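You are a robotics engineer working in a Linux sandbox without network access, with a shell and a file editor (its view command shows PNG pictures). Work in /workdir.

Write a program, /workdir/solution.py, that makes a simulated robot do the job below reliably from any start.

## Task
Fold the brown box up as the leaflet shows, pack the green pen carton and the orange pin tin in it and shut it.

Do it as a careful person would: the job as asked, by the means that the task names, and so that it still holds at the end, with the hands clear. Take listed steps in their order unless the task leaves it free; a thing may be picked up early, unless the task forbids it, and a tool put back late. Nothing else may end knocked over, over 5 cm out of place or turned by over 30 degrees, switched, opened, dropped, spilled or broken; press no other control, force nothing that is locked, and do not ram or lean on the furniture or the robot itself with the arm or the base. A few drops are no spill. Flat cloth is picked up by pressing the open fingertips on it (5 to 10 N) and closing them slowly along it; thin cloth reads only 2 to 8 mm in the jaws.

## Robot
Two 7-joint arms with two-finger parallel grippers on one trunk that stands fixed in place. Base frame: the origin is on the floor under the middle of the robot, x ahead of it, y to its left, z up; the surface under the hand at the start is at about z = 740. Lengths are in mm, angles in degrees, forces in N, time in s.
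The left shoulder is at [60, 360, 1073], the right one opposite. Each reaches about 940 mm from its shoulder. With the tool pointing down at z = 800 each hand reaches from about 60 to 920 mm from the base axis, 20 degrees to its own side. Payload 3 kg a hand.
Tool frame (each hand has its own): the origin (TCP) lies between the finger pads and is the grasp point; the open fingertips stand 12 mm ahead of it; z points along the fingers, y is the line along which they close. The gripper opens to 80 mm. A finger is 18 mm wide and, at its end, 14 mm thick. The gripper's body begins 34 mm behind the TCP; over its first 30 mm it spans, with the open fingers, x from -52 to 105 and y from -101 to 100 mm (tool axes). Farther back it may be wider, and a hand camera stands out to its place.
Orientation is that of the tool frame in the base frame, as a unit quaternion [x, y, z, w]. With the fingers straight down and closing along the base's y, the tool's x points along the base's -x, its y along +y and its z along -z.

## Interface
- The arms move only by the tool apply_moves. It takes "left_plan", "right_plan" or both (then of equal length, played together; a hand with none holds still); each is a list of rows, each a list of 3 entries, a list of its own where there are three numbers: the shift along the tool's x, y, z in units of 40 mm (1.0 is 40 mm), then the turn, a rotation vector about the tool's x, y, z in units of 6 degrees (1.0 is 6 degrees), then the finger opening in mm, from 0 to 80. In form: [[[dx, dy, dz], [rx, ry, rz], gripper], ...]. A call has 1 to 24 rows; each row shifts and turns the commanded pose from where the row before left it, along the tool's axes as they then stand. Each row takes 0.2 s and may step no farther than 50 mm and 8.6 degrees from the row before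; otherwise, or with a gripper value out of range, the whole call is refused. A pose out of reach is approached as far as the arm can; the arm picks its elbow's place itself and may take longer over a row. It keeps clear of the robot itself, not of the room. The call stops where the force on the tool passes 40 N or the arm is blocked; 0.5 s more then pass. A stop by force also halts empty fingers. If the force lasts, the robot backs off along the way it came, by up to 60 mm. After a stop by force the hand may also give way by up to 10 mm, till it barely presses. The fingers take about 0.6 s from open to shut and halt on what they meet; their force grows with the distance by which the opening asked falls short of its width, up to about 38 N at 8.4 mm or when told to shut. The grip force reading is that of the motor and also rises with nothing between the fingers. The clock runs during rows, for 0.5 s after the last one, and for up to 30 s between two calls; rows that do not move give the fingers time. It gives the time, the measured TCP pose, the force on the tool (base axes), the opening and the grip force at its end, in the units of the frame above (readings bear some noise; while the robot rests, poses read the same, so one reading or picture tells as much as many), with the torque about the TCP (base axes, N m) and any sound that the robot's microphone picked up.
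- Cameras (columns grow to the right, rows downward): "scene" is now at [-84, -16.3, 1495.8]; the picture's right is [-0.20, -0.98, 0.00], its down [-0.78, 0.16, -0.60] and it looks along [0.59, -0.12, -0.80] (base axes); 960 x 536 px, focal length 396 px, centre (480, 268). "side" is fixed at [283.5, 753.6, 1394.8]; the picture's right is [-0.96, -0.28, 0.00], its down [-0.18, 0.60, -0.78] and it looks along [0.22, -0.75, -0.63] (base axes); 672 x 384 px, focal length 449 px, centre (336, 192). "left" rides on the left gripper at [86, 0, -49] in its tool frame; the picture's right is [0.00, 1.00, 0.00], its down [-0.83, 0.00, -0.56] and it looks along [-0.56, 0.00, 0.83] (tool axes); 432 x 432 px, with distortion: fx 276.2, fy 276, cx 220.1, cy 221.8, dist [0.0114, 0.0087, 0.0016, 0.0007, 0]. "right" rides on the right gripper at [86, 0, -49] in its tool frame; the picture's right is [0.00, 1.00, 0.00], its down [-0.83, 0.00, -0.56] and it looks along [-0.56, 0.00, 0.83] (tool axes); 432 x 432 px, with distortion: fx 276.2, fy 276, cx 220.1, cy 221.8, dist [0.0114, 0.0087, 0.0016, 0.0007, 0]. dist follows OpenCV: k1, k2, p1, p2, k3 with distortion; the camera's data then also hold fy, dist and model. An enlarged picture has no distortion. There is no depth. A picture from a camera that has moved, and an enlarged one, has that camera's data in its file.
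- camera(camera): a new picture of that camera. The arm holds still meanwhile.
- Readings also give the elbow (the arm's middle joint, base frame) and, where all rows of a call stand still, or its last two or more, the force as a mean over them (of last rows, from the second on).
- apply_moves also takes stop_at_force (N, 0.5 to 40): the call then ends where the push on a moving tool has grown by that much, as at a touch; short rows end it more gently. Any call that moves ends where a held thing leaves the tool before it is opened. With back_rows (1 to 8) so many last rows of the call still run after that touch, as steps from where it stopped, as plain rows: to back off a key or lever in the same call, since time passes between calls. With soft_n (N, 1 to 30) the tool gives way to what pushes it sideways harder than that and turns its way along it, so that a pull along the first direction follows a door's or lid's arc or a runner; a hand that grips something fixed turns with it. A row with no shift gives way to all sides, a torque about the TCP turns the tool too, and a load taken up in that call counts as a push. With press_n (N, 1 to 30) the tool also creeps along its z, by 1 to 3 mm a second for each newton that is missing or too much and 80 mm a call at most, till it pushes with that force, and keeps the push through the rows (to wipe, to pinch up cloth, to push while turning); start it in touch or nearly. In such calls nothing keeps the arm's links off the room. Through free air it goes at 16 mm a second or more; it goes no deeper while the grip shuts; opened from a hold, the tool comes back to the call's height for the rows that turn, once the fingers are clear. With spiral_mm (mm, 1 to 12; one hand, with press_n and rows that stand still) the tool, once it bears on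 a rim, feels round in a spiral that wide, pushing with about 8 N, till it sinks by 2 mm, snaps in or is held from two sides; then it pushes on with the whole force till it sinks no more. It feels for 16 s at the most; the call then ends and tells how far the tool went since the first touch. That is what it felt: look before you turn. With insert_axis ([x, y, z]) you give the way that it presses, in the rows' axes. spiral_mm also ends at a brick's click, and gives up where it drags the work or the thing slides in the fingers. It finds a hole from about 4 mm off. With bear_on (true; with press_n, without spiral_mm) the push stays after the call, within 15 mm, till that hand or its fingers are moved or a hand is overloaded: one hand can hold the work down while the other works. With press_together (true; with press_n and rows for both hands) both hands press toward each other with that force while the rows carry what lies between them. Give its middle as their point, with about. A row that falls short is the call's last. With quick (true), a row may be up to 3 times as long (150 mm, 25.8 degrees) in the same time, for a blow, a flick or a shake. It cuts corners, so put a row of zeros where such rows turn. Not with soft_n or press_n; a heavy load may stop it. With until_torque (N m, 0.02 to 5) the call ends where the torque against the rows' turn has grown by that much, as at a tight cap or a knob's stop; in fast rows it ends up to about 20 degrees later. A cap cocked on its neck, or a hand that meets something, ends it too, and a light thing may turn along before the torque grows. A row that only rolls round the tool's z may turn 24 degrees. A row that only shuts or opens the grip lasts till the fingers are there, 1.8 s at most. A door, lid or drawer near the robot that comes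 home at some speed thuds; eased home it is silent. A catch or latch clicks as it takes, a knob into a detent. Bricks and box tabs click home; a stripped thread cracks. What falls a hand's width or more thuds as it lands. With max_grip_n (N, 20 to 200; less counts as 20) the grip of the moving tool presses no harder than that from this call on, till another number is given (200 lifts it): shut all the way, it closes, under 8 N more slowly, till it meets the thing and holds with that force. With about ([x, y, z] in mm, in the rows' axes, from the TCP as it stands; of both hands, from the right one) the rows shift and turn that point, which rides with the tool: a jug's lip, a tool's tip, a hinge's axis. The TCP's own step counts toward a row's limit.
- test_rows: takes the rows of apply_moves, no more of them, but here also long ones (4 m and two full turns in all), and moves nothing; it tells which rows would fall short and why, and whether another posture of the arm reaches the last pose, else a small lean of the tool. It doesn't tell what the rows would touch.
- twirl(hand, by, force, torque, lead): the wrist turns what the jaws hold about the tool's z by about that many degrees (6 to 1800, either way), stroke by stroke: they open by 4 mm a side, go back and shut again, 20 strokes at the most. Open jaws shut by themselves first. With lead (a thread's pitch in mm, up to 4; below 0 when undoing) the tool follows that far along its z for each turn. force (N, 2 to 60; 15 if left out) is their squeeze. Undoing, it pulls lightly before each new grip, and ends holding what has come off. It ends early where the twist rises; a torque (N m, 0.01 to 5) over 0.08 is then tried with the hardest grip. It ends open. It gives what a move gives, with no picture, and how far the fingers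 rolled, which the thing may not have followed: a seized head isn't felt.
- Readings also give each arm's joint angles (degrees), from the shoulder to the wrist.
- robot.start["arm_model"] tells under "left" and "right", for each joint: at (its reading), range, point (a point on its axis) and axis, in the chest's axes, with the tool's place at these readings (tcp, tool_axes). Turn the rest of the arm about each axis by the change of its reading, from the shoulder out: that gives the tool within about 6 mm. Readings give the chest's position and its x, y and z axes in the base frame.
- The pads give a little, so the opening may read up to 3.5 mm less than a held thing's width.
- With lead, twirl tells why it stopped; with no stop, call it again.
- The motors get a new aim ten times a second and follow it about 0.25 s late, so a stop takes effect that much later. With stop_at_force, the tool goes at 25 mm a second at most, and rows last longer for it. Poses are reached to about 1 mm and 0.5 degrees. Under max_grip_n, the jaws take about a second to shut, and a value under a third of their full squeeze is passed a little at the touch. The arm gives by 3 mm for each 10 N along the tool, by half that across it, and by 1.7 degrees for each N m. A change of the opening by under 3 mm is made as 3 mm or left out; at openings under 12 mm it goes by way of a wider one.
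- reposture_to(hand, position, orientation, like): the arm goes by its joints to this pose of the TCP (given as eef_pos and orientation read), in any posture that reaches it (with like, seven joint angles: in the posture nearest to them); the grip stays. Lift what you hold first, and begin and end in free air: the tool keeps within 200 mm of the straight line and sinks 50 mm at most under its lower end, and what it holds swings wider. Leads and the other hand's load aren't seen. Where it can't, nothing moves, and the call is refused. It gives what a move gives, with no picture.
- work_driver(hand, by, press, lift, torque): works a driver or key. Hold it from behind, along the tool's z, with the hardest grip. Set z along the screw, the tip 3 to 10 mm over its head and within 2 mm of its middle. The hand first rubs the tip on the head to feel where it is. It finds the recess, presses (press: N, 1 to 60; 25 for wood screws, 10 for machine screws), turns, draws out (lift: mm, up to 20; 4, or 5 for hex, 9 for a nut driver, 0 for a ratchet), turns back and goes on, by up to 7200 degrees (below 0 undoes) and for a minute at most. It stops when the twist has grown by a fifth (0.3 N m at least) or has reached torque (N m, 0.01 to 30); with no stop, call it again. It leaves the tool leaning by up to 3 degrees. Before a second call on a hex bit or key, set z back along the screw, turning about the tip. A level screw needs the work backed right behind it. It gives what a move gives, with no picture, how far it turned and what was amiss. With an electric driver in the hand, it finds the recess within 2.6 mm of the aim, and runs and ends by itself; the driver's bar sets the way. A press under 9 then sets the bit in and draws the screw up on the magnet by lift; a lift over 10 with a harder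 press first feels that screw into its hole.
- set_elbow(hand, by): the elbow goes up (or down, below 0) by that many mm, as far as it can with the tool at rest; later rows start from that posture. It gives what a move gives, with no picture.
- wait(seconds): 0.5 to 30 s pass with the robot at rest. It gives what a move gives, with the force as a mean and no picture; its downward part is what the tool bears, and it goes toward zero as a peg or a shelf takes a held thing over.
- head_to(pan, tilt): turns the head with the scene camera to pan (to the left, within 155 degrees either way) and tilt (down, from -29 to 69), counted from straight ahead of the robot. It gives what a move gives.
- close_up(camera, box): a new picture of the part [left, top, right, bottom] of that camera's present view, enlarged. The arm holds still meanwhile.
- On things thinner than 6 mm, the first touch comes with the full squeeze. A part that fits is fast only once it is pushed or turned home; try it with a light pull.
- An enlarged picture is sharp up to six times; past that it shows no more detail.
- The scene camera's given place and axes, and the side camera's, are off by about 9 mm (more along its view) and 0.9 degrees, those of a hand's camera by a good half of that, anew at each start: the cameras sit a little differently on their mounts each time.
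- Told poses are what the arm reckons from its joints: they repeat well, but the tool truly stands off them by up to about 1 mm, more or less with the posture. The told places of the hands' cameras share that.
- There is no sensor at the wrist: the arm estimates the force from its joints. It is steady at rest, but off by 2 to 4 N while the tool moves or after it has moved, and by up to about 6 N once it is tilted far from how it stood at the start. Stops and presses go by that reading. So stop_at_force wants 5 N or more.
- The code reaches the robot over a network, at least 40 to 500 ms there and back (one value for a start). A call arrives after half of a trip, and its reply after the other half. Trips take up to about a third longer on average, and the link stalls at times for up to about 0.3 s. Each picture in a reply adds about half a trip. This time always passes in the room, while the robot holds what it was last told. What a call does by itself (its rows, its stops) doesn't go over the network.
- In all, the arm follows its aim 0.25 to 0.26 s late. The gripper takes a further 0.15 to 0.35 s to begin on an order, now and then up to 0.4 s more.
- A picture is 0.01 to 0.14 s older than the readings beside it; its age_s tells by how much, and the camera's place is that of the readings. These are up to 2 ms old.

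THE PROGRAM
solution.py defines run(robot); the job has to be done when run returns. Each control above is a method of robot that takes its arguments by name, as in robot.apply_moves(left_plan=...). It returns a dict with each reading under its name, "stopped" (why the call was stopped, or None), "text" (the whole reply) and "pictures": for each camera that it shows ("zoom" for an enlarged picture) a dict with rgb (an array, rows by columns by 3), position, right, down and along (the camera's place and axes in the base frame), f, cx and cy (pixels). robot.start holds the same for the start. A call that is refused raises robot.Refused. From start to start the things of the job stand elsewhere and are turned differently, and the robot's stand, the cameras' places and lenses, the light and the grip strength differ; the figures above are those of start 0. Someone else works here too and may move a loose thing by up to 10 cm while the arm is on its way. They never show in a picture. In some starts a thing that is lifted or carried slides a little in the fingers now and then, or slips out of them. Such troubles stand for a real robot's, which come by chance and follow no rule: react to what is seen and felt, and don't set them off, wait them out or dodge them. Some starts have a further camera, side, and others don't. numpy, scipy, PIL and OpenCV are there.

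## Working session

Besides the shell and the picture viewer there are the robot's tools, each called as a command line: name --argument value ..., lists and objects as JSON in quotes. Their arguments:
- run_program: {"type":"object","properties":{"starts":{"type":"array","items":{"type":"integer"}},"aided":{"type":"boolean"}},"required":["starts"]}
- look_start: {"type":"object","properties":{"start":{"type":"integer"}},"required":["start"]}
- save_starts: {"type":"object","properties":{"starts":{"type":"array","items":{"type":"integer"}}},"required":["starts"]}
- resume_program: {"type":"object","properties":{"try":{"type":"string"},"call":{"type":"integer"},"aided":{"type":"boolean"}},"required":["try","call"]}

Start 0 reads:
t: 0.0
left_eef_pos: [532.8, 156.0, 979.7]
left_orientation: [-0.003, 1.0, -0.001, 0.0]
left_contact_force: [0.0, 0.0, 0.0]
left_torque: [0.0, 0.0, 0.0]
left_opening: 80.0
left_gripper_force: 0.0
left_joint angles: [16.2, 1.2, 7.1, 131.6, -0.1, 47.1, 23.7]
left_elbow: [141.9, 325.1, 1387.0]
right_eef_pos: [535.5, -236.8, 1013.2]
right_orientation: [0.0, 1.0, 0.0, 0.001]
right_contact_force: [0.0, 0.0, 0.0]
right_torque: [0.0, 0.0, 0.0]
right_opening: 80.0
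right_gripper_force: 0.1
right_joint angles: [9.1, -5.6, 5.3, 134.3, 0.7, 51.3, 14.0]
right_elbow: [109.0, -344.0, 1395.8]
chest position: [0.0, 0.0, 1072.9]
chest axes: [[1.0, 0.0004, 0.0], [-0.0004, 1.0, 0.0], [0.0, 0.0, 1.0]]
head pan, tilt: [-11.5, 53.1]
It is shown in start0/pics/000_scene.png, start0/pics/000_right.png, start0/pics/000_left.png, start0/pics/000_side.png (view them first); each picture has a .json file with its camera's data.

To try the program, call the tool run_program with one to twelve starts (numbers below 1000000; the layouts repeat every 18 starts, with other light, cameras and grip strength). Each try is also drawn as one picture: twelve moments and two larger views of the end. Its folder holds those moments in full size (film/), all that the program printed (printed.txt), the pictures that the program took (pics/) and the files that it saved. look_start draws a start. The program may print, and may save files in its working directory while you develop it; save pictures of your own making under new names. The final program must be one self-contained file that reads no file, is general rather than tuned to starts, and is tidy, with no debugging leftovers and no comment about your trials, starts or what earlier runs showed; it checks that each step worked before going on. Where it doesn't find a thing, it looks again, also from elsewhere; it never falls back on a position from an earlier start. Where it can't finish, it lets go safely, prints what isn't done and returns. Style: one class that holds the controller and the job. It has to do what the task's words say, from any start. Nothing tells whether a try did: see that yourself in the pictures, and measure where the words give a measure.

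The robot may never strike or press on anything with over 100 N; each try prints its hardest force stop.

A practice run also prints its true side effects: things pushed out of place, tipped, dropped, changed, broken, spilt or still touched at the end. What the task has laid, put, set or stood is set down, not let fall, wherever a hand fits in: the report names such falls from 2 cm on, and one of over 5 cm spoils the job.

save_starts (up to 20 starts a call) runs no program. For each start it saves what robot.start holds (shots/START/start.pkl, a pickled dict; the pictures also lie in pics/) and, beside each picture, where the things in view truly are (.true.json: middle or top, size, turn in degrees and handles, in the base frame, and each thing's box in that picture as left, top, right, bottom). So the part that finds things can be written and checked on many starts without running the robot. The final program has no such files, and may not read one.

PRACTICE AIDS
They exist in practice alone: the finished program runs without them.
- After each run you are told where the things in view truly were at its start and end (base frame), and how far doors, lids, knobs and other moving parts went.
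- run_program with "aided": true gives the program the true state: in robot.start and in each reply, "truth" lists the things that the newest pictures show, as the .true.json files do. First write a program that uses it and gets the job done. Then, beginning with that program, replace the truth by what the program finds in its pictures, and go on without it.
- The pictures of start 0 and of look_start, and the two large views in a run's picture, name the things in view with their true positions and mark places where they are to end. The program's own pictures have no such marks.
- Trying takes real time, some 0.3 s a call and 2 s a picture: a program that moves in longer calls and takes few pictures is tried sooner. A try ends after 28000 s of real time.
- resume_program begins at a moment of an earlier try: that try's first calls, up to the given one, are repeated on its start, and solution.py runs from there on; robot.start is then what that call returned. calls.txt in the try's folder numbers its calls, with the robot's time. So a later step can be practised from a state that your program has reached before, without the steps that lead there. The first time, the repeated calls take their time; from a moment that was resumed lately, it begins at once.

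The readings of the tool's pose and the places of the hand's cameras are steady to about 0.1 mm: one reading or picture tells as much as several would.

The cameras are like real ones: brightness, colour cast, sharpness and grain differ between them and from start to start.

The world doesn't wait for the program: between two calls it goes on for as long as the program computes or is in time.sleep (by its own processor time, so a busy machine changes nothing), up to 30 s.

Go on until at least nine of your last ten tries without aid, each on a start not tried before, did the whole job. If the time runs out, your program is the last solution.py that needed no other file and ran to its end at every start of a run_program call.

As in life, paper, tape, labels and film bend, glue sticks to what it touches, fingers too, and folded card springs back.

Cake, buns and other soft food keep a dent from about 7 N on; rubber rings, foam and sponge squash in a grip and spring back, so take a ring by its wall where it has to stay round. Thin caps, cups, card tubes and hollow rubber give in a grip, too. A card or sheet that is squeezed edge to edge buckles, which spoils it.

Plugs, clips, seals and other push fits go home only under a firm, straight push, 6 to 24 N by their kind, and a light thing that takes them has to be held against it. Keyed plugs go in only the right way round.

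```bash
cd /workdir; ls -laR . | head -50; for f in start0/pics/*.json; do echo $f; cat $f; echo; done; nproc; free -g; python3 -V; pip list 2>/dev/null
```

```text
.:
total 16
drwxr-xr-x  4 agent agent 4096 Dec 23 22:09 .
drwxr-xr-x 22 root  root  4096 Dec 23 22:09 ..
drwxr-xr-x  2 agent agent 4096 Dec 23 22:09 pics
drwxr-xr-x  3 agent agent 4096 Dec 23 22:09 start0

./pics:
total 8
drwxr-xr-x 2 agent agent 4096 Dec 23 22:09 .
drwxr-xr-x 4 agent agent 4096 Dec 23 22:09 ..

./start0:
total 12
drwxr-xr-x 3 agent agent 4096 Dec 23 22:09 .
drwxr-xr-x 4 agent agent 4096 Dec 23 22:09 ..
drwxr-xr-x 2 agent agent 4096 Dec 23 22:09 pics

./start0/pics:
total 1760
drwxr-xr-x 2 agent agent   4096 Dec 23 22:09 .
drwxr-xr-x 3 agent agent   4096 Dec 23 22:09 ..
-rw-r--r-- 1 agent agent    271 Jan  1  1970 000_left.json
-rw-r--r-- 1 agent agent 279816 Jan  1  1970 000_left.png
-rw-r--r-- 1 agent agent    270 Jan  1  1970 000_right.json
-rw-r--r-- 1 agent agent 274494 Jan  1  1970 000_right.png
-rw-r--r-- 1 agent agent    197 Jan  1  1970 000_scene.json
-rw-r--r-- 1 agent agent 780419 Jan  1  1970 000_scene.png
-rw-r--r-- 1 agent agent    196 Jan  1  1970 000_side.json
-rw-r--r-- 1 agent agent 433849 Jan  1  1970 000_side.png
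start0/pics/000_left.json
{"position": [446.1, 155.7, 1028.0], "right": [-0.0043, 1.0, -0.0014], "down": [0.8265, 0.0043, 0.5628], "along": [0.5628, 0.0013, -0.8266], "f": 276.2, "cx": 220.1, "cy": 221.8, "fy": 276.0, "dist": [0.0114, 0.0087, 0.0016, 0.0007, 0], "model": "radial", "age_s": 0.025}
start0/pics/000_right.json
{"position": [449.3, -237.6, 1062.0], "right": [-0.0005, 1.0, 0.001], "down": [0.8258, -0.0001, 0.5639], "along": [0.5639, 0.0011, -0.8258], "f": 276.2, "cx": 220.1, "cy": 221.8, "fy": 276.0, "dist": [0.0114, 0.0087, 0.0016, 0.0007, 0], "model": "radial", "age_s": 0.04}
start0/pics/000_scene.json
{"position": [-84.0, -16.3, 1495.8], "right": [-0.1994, -0.9799, 0.0], "down": [-0.7836, 0.1595, -0.6005], "along": [0.5884, -0.1197, -0.7996], "f": 395.5, "cx": 480.0, "cy": 268.0, "age_s": 0.033}
start0/pics/000_side.json
{"position": [283.5, 753.6, 1394.8], "right": [-0.9594, -0.282, 0.0], "down": [-0.1768, 0.6018, -0.7788], "along": [0.2196, -0.7472, -0.6272], "f": 449.2, "cx": 336.0, "cy": 192.0, "age_s": 0.108}
2
               total        used        free      shared  buff/cache   available
Mem:               3           0           3           0           0           3
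Swap:              0           0           0
Python 3.13.15
```

View /workdir/start0/pics/000_scene.png

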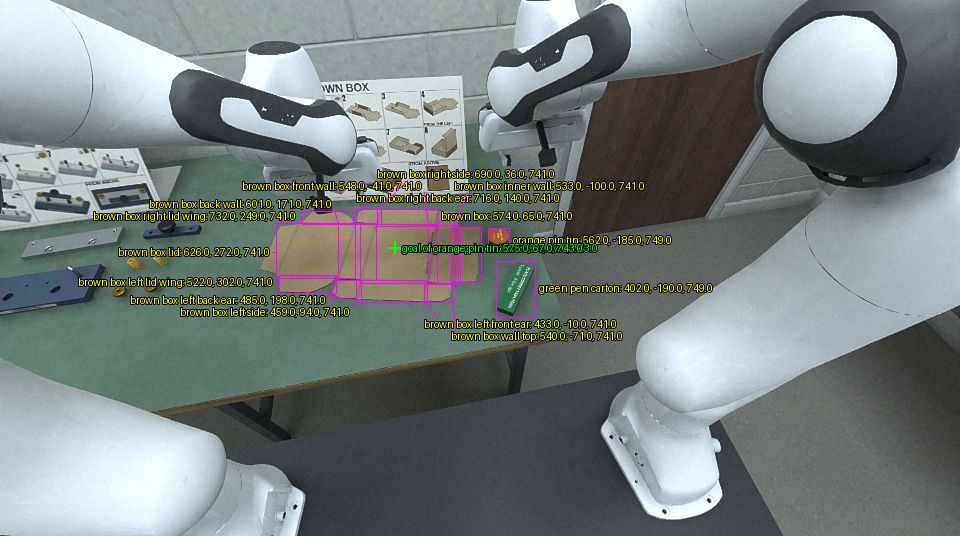

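View /workdir/start0/pics/000_right.png

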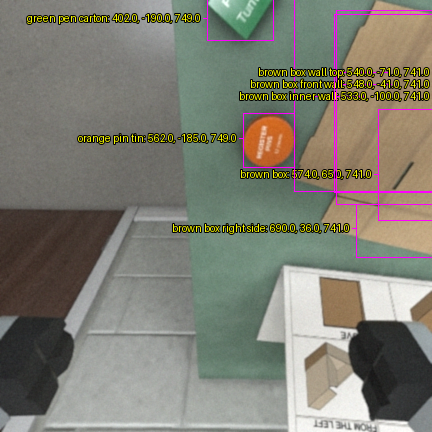

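View /workdir/start0/pics/000_left.png

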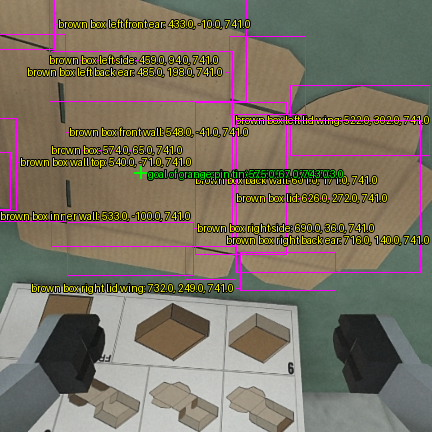

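View /workdir/start0/pics/000_side.png

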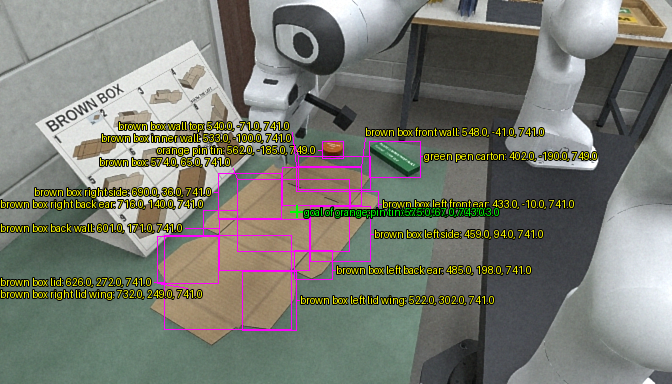

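save_starts --starts '[0,1,2,3,4,5,6,7,8,9,10,11,12,13,14,15,16,17]'

```text
shots/0: start.pkl, pics/000_scene.true.json, pics/000_right.true.json, pics/000_left.true.json, pics/000_side.true.json
shots/1: start.pkl, pics/000_scene.true.json, pics/000_right.true.json, pics/000_left.true.json, pics/000_side.true.json
shots/2: start.pkl, pics/000_scene.true.json, pics/000_right.true.json, pics/000_left.true.json, pics/000_side.true.json
shots/3: start.pkl, pics/000_scene.true.json, pics/000_right.true.json, pics/000_left.true.json, pics/000_side.true.json
shots/4: start.pkl, pics/000_scene.true.json, pics/000_right.true.json, pics/000_left.true.json, pics/000_side.true.json
shots/5: start.pkl, pics/000_scene.true.json, pics/000_right.true.json, pics/000_left.true.json, pics/000_side.true.json
shots/6: start.pkl, pics/000_scene.true.json, pics/000_right.true.json, pics/000_left.true.json, pics/000_side.true.json
shots/7: start.pkl, pics/000_scene.true.json, pics/000_right.true.json, pics/000_left.true.json, pics/000_side.true.json
shots/8: start.pkl, pics/000_scene.true.json, pics/000_right.true.json, pics/000_left.true.json, pics/000_side.true.json
shots/9: start.pkl, pics/000_scene.true.json, pics/000_right.true.json, pics/000_left.true.json, pics/000_side.true.json
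shots/10: start.pkl, pics/000_scene.true.json, pics/000_right.true.json, pics/000_left.true.json, pics/000_side.true.json
shots/11: start.pkl, pics/000_scene.true.json, pics/000_right.true.json, pics/000_left.true.json, pics/000_side.true.json
shots/12: start.pkl, pics/000_scene.true.json, pics/000_right.true.json, pics/000_left.true.json, pics/000_side.true.json
shots/13: start.pkl, pics/000_scene.true.json, pics/000_right.true.json, pics/000_left.true.json, pics/000_side.true.json
shots/14: start.pkl, pics/000_scene.true.json, pics/000_right.true.json, pics/000_left.true.json, pics/000_side.true.json
shots/15: start.pkl, pics/000_scene.true.json, pics/000_right.true.json, pics/000_left.true.json, pics/000_side.true.json
shots/16: start.pkl, pics/000_scene.true.json, pics/000_right.true.json, pics/000_left.true.json, pics/000_side.true.json
shots/17: start.pkl, pics/000_scene.true.json, pics/000_right.true.json, pics/000_left.true.json, pics/000_side.true.json
```

```bash
cd /workdir; ls -R shots | head -40; ls pics | head; cat shots/0/*scene*.true.json 2>/dev/null || cat shots/0/pics/*scene*.true.json
```

```text
shots:
0
1
10
11
12
13
14
15
16
17
2
3
4
5
6
7
8
9

shots/0:
pics
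start.pkl

shots/0/pics:
000_left.json
000_left.png
000_left.true.json
000_right.json
000_right.png
000_right.true.json
000_scene.json
000_scene.png
000_scene.true.json
000_side.json
000_side.png
000_side.true.json

shots/1:
pics
{"time_s": 0.0, "things": [{"name": "brown box", "centre": [574.0, 65.0, 741.0], "size": [183.0, 163.0, 3.0], "yaw": -14.0, "tilt": 0, "foot_top_z": [740.0, 743.0], "box": [360, 224, 437, 283]}, {"name": "green pen carton", "centre": [402.0, -190.0, 749.0], "size": [140.0, 42.0, 18.0], "yaw": 144.0, "tilt": 0, "foot_top_z": [740.0, 758.0], "box": [496, 261, 535, 317]}, {"name": "brown box inside", "top": [575.0, 67.0, 743.0], "size": [156.0, 126.0], "yaw": -14.0}, {"name": "orange pin tin", "centre": [562.0, -185.0, 749.0], "size": [54.0, 54.0, 18.0], "yaw": 175.0, "tilt": 0, "foot_top_z": [740.0, 758.0], "box": [488, 228, 509, 248]}, {"name": "brown box left back ear", "centre": [485.0, 198.0, 741.0], "handles": [[501.0, 218.0, 741.0]], "moves": "turns", "axis": [0.97, -0.24, 0.0], "pivot": [477.0, 170.0, 741.0], "now": 0.0, "shut_open": [90.0, 0.0], "box": [332, 280, 361, 299]}, {"name": "brown box back wall", "centre": [601.0, 171.0, 741.0], "moves": "turns", "axis": [0.97, -0.24, 0.0], "pivot": [594.0, 144.0, 741.0], "now": -0.0, "shut_open": [90.0, 0.0], "box": [338, 223, 376, 280]}, {"name": "brown box left side", "centre": [459.0, 94.0, 741.0], "moves": "turns", "axis": [0.24, 0.97, 0.0], "pivot": [486.0, 87.0, 741.0], "now": 0.0, "shut_open": [90.0, 0.0], "box": [356, 280, 427, 302]}, {"name": "brown box left lid wing", "centre": [522.0, 302.0, 741.0], "handles": [[508.0, 319.0, 741.0]], "moves": "turns", "axis": [0.24, 0.97, 0.0], "pivot": [542.0, 293.0, 741.0], "now": 0.0, "shut_open": [90.0, 0.0], "box": [279, 275, 336, 293]}, {"name":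 "brown box lid", "centre": [626.0, 272.0, 741.0], "moves": "turns", "axis": [0.97, -0.24, 0.0], "pivot": [608.0, 198.0, 741.0], "now": 0.0, "shut_open": [90.0, 0.0], "box": [276, 223, 355, 278]}, {"name": "brown box right back ear", "centre": [716.0, 140.0, 741.0], "handles": [[717.0, 163.0, 741.0]], "moves": "turns", "axis": [0.97, -0.24, 0.0], "pivot": [710.0, 112.0, 741.0], "now": 0.0, "shut_open": [90.0, 0.0], "box": [356, 209, 381, 224]}, {"name": "brown box inner wall", "centre": [533.0, -100.0, 741.0], "handles": [[528.0, -119.0, 741.0]], "moves": "turns", "axis": [-0.97, 0.24, 0.0], "pivot": [540.0, -74.0, 741.0], "now": -0.0, "shut_open": [90.0, 0.0], "box": [454, 227, 481, 282]}, {"name": "brown box left front ear", "centre": [433.0, -10.0, 741.0], "handles": [[438.0, -35.0, 741.0]], "moves": "turns", "axis": [-0.97, 0.24, 0.0], "pivot": [439.0, 18.0, 741.0], "now": -0.0, "shut_open": [90.0, 0.0], "box": [424, 283, 452, 302]}, {"name": "brown box front wall", "centre": [548.0, -41.0, 741.0], "moves": "turns", "axis": [-0.97, 0.24, 0.0], "pivot": [555.0, -14.0, 741.0], "now": -0.0, "shut_open": [90.0, 0.0], "box": [428, 225, 458, 284]}, {"name": "brown box right side", "centre": [690.0, 36.0, 741.0], "moves": "turns", "axis": [-0.24, -0.97, 0.0], "pivot": [663.0, 43.0, 741.0], "now": 0.0, "shut_open": [90.0, 0.0], "box": [377, 209, 438, 226]}, {"name": "brown box wall top", "centre": [540.0, -71.0, 741.0], "moves": "turns", "axis": [-0.97, 0.24, 0.0], "pivot": [541.0, -67.0, 741.0], "now": -0.0, "shut_open": [90.0, 0.0], "box": [451, 227, 460, 282]}, {"name": "brown box right lid wing", "centre": [732.0, 249.0, 741.0], "handles": [[752.0, 257.0, 741.0]], "moves": "turns", "axis": [-0.24, -0.97, 0.0], "pivot": [711.0, 251.0, 741.0], "now": 0.0, "shut_open": [90.0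, 0.0], "box": [302, 211, 353, 224]}]}
```

```bash
cd /workdir; cat > t_list.py <<'E'
import json,glob,pickle
import numpy as np
for s in range(18):
    T={}
    for f in glob.glob(f'shots/{s}/pics/*.true.json'):
        for t in json.load(open(f))['things']: T.setdefault(t['name'],t)
    st=pickle.load(open(f'shots/{s}/start.pkl','rb'))
    print(s, list(st['pictures']), st['left_eef_pos'], st['right_eef_pos'])
    for n,t in T.items():
        if 'size' in t: print('   ',n,t.get('centre',t.get('top')),t['size'],t['yaw'])
print(st.keys())
print(st['arm_model'])
print(st['text'])
E
python3 t_list.py
python3 - <<'E'
from PIL import Image
for k in range(3):
    W=Image.new('RGB',(1920,1608))
    for i in range(6):
        W.paste(Image.open(f'/workdir/shots/{k*6+i}/pics/000_scene.png'),((i%2)*960,(i//2)*536))
    W.save(f'/workdir/m{k}.png')
E
```

```text
0 ['scene', 'right', 'left', 'side'] [532.8, 156.0, 979.7] [535.5, -236.8, 1013.2]
    brown box [574.0, 65.0, 741.0] [183.0, 163.0, 3.0] -14.0
    green pen carton [402.0, -190.0, 749.0] [140.0, 42.0, 18.0] 144.0
    brown box inside [575.0, 67.0, 743.0] [156.0, 126.0] -14.0
    orange pin tin [562.0, -185.0, 749.0] [54.0, 54.0, 18.0] 175.0
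1 ['scene', 'right', 'left', 'side'] [644.7, 140.8, 1067.0] [558.4, -367.6, 998.9]
    brown box [479.0, 23.0, 741.0] [183.0, 163.0, 3.0] 1.0
    green pen carton [638.0, -214.0, 749.0] [140.0, 42.0, 18.0] 41.0
    brown box inside [479.0, 25.0, 743.0] [156.0, 126.0] 1.0
    orange pin tin [756.0, -207.0, 749.0] [54.0, 54.0, 18.0] 170.0
    box leaflet [852.0, 182.0, 873.0] [420.0, 193.0, 265.0] -82.0
2 ['scene', 'right', 'left', 'side'] [456.1, 287.5, 995.4] [681.2, -154.0, 1065.3]
    brown box [463.0, 215.0, 741.0] [183.0, 163.0, 3.0] -18.0
    green pen carton [331.0, -44.0, 749.0] [140.0, 42.0, 18.0] -58.0
    brown box inside [464.0, 217.0, 743.0] [156.0, 126.0] -18.0
    orange pin tin [500.0, -65.0, 749.0] [54.0, 54.0, 18.0] -158.0
3 ['scene', 'right', 'left', 'side'] [506.2, 397.5, 1067.7] [625.7, -207.6, 1035.7]
    brown box [418.0, 165.0, 742.0] [183.0, 163.0, 3.0] 2.0
    green pen carton [498.0, -8.0, 752.0] [140.0, 42.0, 18.0] -163.0
    brown box inside [418.0, 167.0, 743.0] [156.0, 126.0] 2.0
    orange pin tin [511.0, -100.0, 749.0] [54.0, 54.0, 18.0] 87.0
    box leaflet [850.0, 298.0, 873.0] [420.0, 193.0, 265.0] -77.0
4 ['scene', 'right', 'left', 'side'] [530.3, 156.6, 1068.2] [469.9, -296.4, 1062.7]
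    brown box [413.0, 92.0, 742.0] [183.0, 163.0, 3.0] -17.0
    green pen carton [379.0, -244.0, 749.0] [140.0, 42.0, 18.0] -30.0
    brown box inside [413.0, 93.0, 743.0] [156.0, 126.0] -17.0
    orange pin tin [516.0, -177.0, 749.0] [54.0, 54.0, 18.0] -36.0
    box leaflet [720.0, 52.0, 873.0] [420.0, 193.0, 265.0] -93.0
5 ['scene', 'right', 'left', 'side'] [527.7, 201.6, 1065.5] [543.6, -180.3, 1009.3]
    brown box [493.0, 136.0, 742.0] [183.0, 163.0, 3.0] 8.0
    green pen carton [496.0, -169.0, 749.0] [140.0, 42.0, 18.0] 150.0
    brown box inside [493.0, 138.0, 743.0] [156.0, 126.0] 8.0
    orange pin tin [679.0, -115.0, 749.0] [54.0, 54.0, 18.0] -70.0
6 ['scene', 'right', 'left', 'side'] [559.0, 384.6, 1030.3] [511.0, -136.7, 992.0]
    brown box [535.0, 147.0, 741.0] [183.0, 163.0, 3.0] 23.0
    green pen carton [533.0, -15.0, 752.0] [140.0, 42.0, 18.0] -170.0
    brown box inside [534.0, 149.0, 743.0] [156.0, 126.0] 23.0
    orange pin tin [704.0, 22.0, 751.0] [54.0, 54.0, 18.0] -156.0
7 ['scene', 'right', 'left', 'side'] [534.0, 256.6, 997.7] [594.4, -184.8, 981.3]
    brown box [574.0, 239.0, 742.0] [183.0, 163.0, 3.0] 0.0
    green pen carton [522.0, -152.0, 749.0] [140.0, 42.0, 18.0] -51.0
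    brown box inside [574.0, 240.0, 743.0] [156.0, 126.0] 0.0
    orange pin tin [551.0, -39.0, 749.0] [54.0, 54.0, 18.0] 173.0
8 ['scene', 'right', 'left', 'side'] [534.7, 167.6, 1077.0] [502.1, -168.6, 1007.0]
    brown box [538.0, 124.0, 742.0] [183.0, 163.0, 3.0] -23.0
    green pen carton [481.0, -225.0, 749.0] [140.0, 42.0, 18.0] 102.0
    brown box inside [539.0, 125.0, 743.0] [156.0, 126.0] -23.0
    orange pin tin [741.0, -204.0, 749.0] [54.0, 54.0, 18.0] 16.0
9 ['scene', 'right', 'left', 'side'] [545.9, 241.6, 1032.6] [500.6, -211.8, 1033.6]
    brown box [372.0, 118.0, 741.0] [183.0, 163.0, 3.0] 0.0
    green pen carton [333.0, -199.0, 749.0] [140.0, 42.0, 18.0] -70.0
    brown box inside [372.0, 120.0, 743.0] [156.0, 126.0] 0.0
    orange pin tin [494.0, -201.0, 749.0] [54.0, 54.0, 18.0] 127.0
    box leaflet [820.0, 38.0, 873.0] [420.0, 193.0, 265.0] -81.0
10 ['scene', 'right', 'left', 'side'] [381.6, 400.2, 1049.8] [517.8, 8.1, 1014.3]
    brown box [418.0, 260.0, 742.0] [183.0, 163.0, 3.0] -17.0
    green pen carton [424.0, -39.0, 749.0] [140.0, 42.0, 18.0] -98.0
    brown box inside [419.0, 262.0, 743.0] [156.0, 126.0] -17.0
    orange pin tin [518.0, -19.0, 749.0] [54.0, 54.0, 18.0] -121.0
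11 ['scene', 'right', 'left', 'side'] [583.6, 264.3, 1002.3] [518.7, -190.1, 999.5]
    brown box [427.0, 126.0, 742.0] [183.0, 163.0, 3.0] 6.0
    green pen carton [414.0, -157.0, 749.0] [140.0, 42.0, 18.0] 171.0
    brown box inside [426.0, 128.0, 743.0] [156.0, 126.0] 6.0
    orange pin tin [575.0, -66.0, 749.0] [54.0, 54.0, 18.0] -119.0
    box leaflet [721.0, 205.0, 873.0] [420.0, 193.0, 265.0] -91.0
12 ['scene', 'right', 'left', 'side'] [578.3, 286.0, 990.1] [512.6, -144.8, 1020.8]
    brown box [441.0, 186.0, 742.0] [183.0, 163.0, 3.0] -11.0
    green pen carton [420.0, -125.0, 749.0] [140.0, 42.0, 18.0] -156.0
    brown box inside [441.0, 187.0, 743.0] [156.0, 126.0] -11.0
    orange pin tin [622.0, -49.0, 749.0] [54.0, 54.0, 18.0] 139.0
    box leaflet [766.0, 269.0, 873.0] [420.0, 193.0, 265.0] -105.0
13 ['scene', 'right', 'left', 'side'] [628.9, 252.6, 996.8] [599.9, -222.3, 1030.0]
    brown box [410.0, 121.0, 741.0] [183.0, 163.0, 3.0] -18.0
    green pen carton [497.0, -132.0, 749.0] [140.0, 42.0, 18.0] -155.0
    brown box inside [410.0, 122.0, 743.0] [156.0, 126.0] -18.0
    orange pin tin [640.0, -177.0, 749.0] [54.0, 54.0, 18.0] -40.0
    box leaflet [779.0, 276.0, 873.0] [420.0, 193.0, 265.0] -71.0
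14 ['scene', 'right', 'left', 'side'] [593.4, 213.0, 1009.2] [631.6, -270.5, 977.8]
    brown box [580.0, 28.0, 741.0] [183.0, 163.0, 3.0] -13.0
    green pen carton [502.0, -152.0, 752.0] [140.0, 42.0, 18.0] 168.0
    brown box inside [580.0, 29.0, 743.0] [156.0, 126.0] -13.0
    orange pin tin [712.0, -192.0, 749.0] [54.0, 54.0, 18.0] 134.0
15 ['scene', 'right', 'left', 'side'] [664.4, 112.4, 1076.8] [450.8, -321.6, 982.7]
    brown box [449.0, 3.0, 742.0] [183.0, 163.0, 3.0] -20.0
    green pen carton [443.0, -193.0, 752.0] [140.0, 42.0, 18.0] -118.0
    brown box inside [450.0, 4.0, 743.0] [156.0, 126.0] -20.0
    orange pin tin [616.0, -180.0, 749.0] [54.0, 54.0, 18.0] -162.0
    box leaflet [893.0, 15.0, 873.0] [420.0, 193.0, 265.0] -102.0
16 ['scene', 'right', 'left', 'side'] [538.6, 185.1, 1075.8] [647.6, -216.6, 1075.4]
    brown box [478.0, 103.0, 741.0] [183.0, 163.0, 3.0] -8.0
    green pen carton [551.0, -151.0, 749.0] [140.0, 42.0, 18.0] -4.0
    brown box inside [478.0, 105.0, 743.0] [156.0, 126.0] -8.0
    orange pin tin [674.0, -100.0, 749.0] [54.0, 54.0, 18.0] 89.0
    box leaflet [845.0, 168.0, 873.0] [420.0, 193.0, 265.0] -94.0
17 ['scene', 'right', 'left', 'side'] [399.9, 328.1, 981.9] [530.5, 1.6, 1017.2]
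    brown box [448.0, 276.0, 741.0] [183.0, 163.0, 3.0] -13.0
    green pen carton [404.0, -44.0, 749.0] [140.0, 42.0, 18.0] 102.0
    brown box inside [449.0, 278.0, 743.0] [156.0, 126.0] -13.0
    orange pin tin [624.0, 46.0, 749.0] [54.0, 54.0, 18.0] 79.0
dict_keys(['stopped', 'text', 't', 'left_eef_pos', 'left_orientation', 'left_contact_force', 'left_torque', 'left_opening', 'left_gripper_force', 'left_joint angles', 'left_elbow', 'right_eef_pos', 'right_orientation', 'right_contact_force', 'right_torque', 'right_opening', 'right_gripper_force', 'right_joint angles', 'right_elbow', 'chest position', 'chest axes', 'head pan, tilt', 'pictures', 'arm_model'])
{'left': {'at': [1.51, -29.7, 4.22, 162.28, 2.84, 47.49, 3.16], 'range': [[-164.0, 164.0], [-99.0, 99.0], [-164.0, 164.0], [6.0, 174.0], [-164.0, 164.0], [-33.0, 179.0], [-209.0, 119.0]], 'point': [[60.0, 360.0, 0.0], [60.0, 360.0, 0.0], [-96.5, 364.1, 274.5], [-25.2, 356.2, 315.2], [312.4, 332.9, 116.0], [312.4, 332.9, 116.0], [400.1, 327.9, 8.8]], 'axis': [[0.0, 0.0, -1.0], [0.0263, 0.9997, 0.0], [0.4953, -0.013, -0.8686], [0.0901, 0.9953, 0.0365], [-0.7349, 0.0417, 0.6769], [0.0567, 0.9984, 0.0], [0.0017, -0.0001, 1.0]], 'slides': [False, False, False, False, False, False, False], 'tcp': [399.9, 327.9, -91.2], 'tool_axes': [[-1.0, 0.0016, 0.0017], [0.0016, 1.0, 0.0001], [-0.0017, 0.0001, -1.0]]}, 'right': {'at': [32.62, 10.78, 5.16, 112.82, -1.17, 56.51, 38.31], 'range': [[-164.0, 164.0], [-99.0, 99.0], [-164.0, 164.0], [6.0, 174.0], [-164.0, 164.0], [-33.0, 179.0], [-209.0, 119.0]], 'point': [[60.0, -360.0, 0.0], [60.0, -360.0, 0.0], [109.8, -328.1, 310.4], [173.8, -278.4, 295.1], [461.6, -53.0, 151.5], [461.6, -53.0, 151.5], [530.6, 1.5, 44.4]], 'axis': [[0.0, 0.0, 1.0], [-0.539, 0.8423, 0.0], [0.1576, 0.1008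, 0.9824], [-0.6113, 0.7912, 0.0168], [0.6537, 0.5168, -0.5527], [-0.6202, 0.7844, -0.0002], [-0.0008, -0.0008, -1.0]], 'slides': [False, False, False, False, False, False, False], 'tcp': [530.5, 1.4, -55.6], 'tool_axes': [[-1.0, -0.0005, 0.0008], [-0.0005, 1.0, -0.0008], [-0.0008, -0.0008, -1.0]]}}
t: 0.0
left_eef_pos: [399.9, 328.1, 981.9]
left_orientation: [0.001, 1.0, 0.0, -0.001]
left_contact_force: [0.0, 0.0, 0.0]
left_torque: [0.0, 0.0, 0.0]
left_opening: 79.9
left_gripper_force: 0.1
left_joint angles: [1.5, -29.7, 4.2, 162.3, 2.8, 47.5, 3.2]
left_elbow: [-25.1, 355.9, 1387.9]
right_eef_pos: [530.5, 1.6, 1017.2]
right_orientation: [-0.001, 1.0, 0.0, 0.0]
right_contact_force: [0.0, 0.0, 0.0]
right_torque: [0.0, 0.0, 0.0]
right_opening: 79.9
right_gripper_force: 0.2
right_joint angles: [32.6, 10.8, 5.2, 112.8, -1.2, 56.5, 38.3]
right_elbow: [174.1, -278.0, 1368.1]
chest position: [0.1, -0.1, 1073.0]
chest axes: [[1.0, 0.0004, 0.0], [-0.0004, 1.0, 0.0], [0.0, 0.0, 1.0]]
head pan, tilt: [17.5, 54.4]
```

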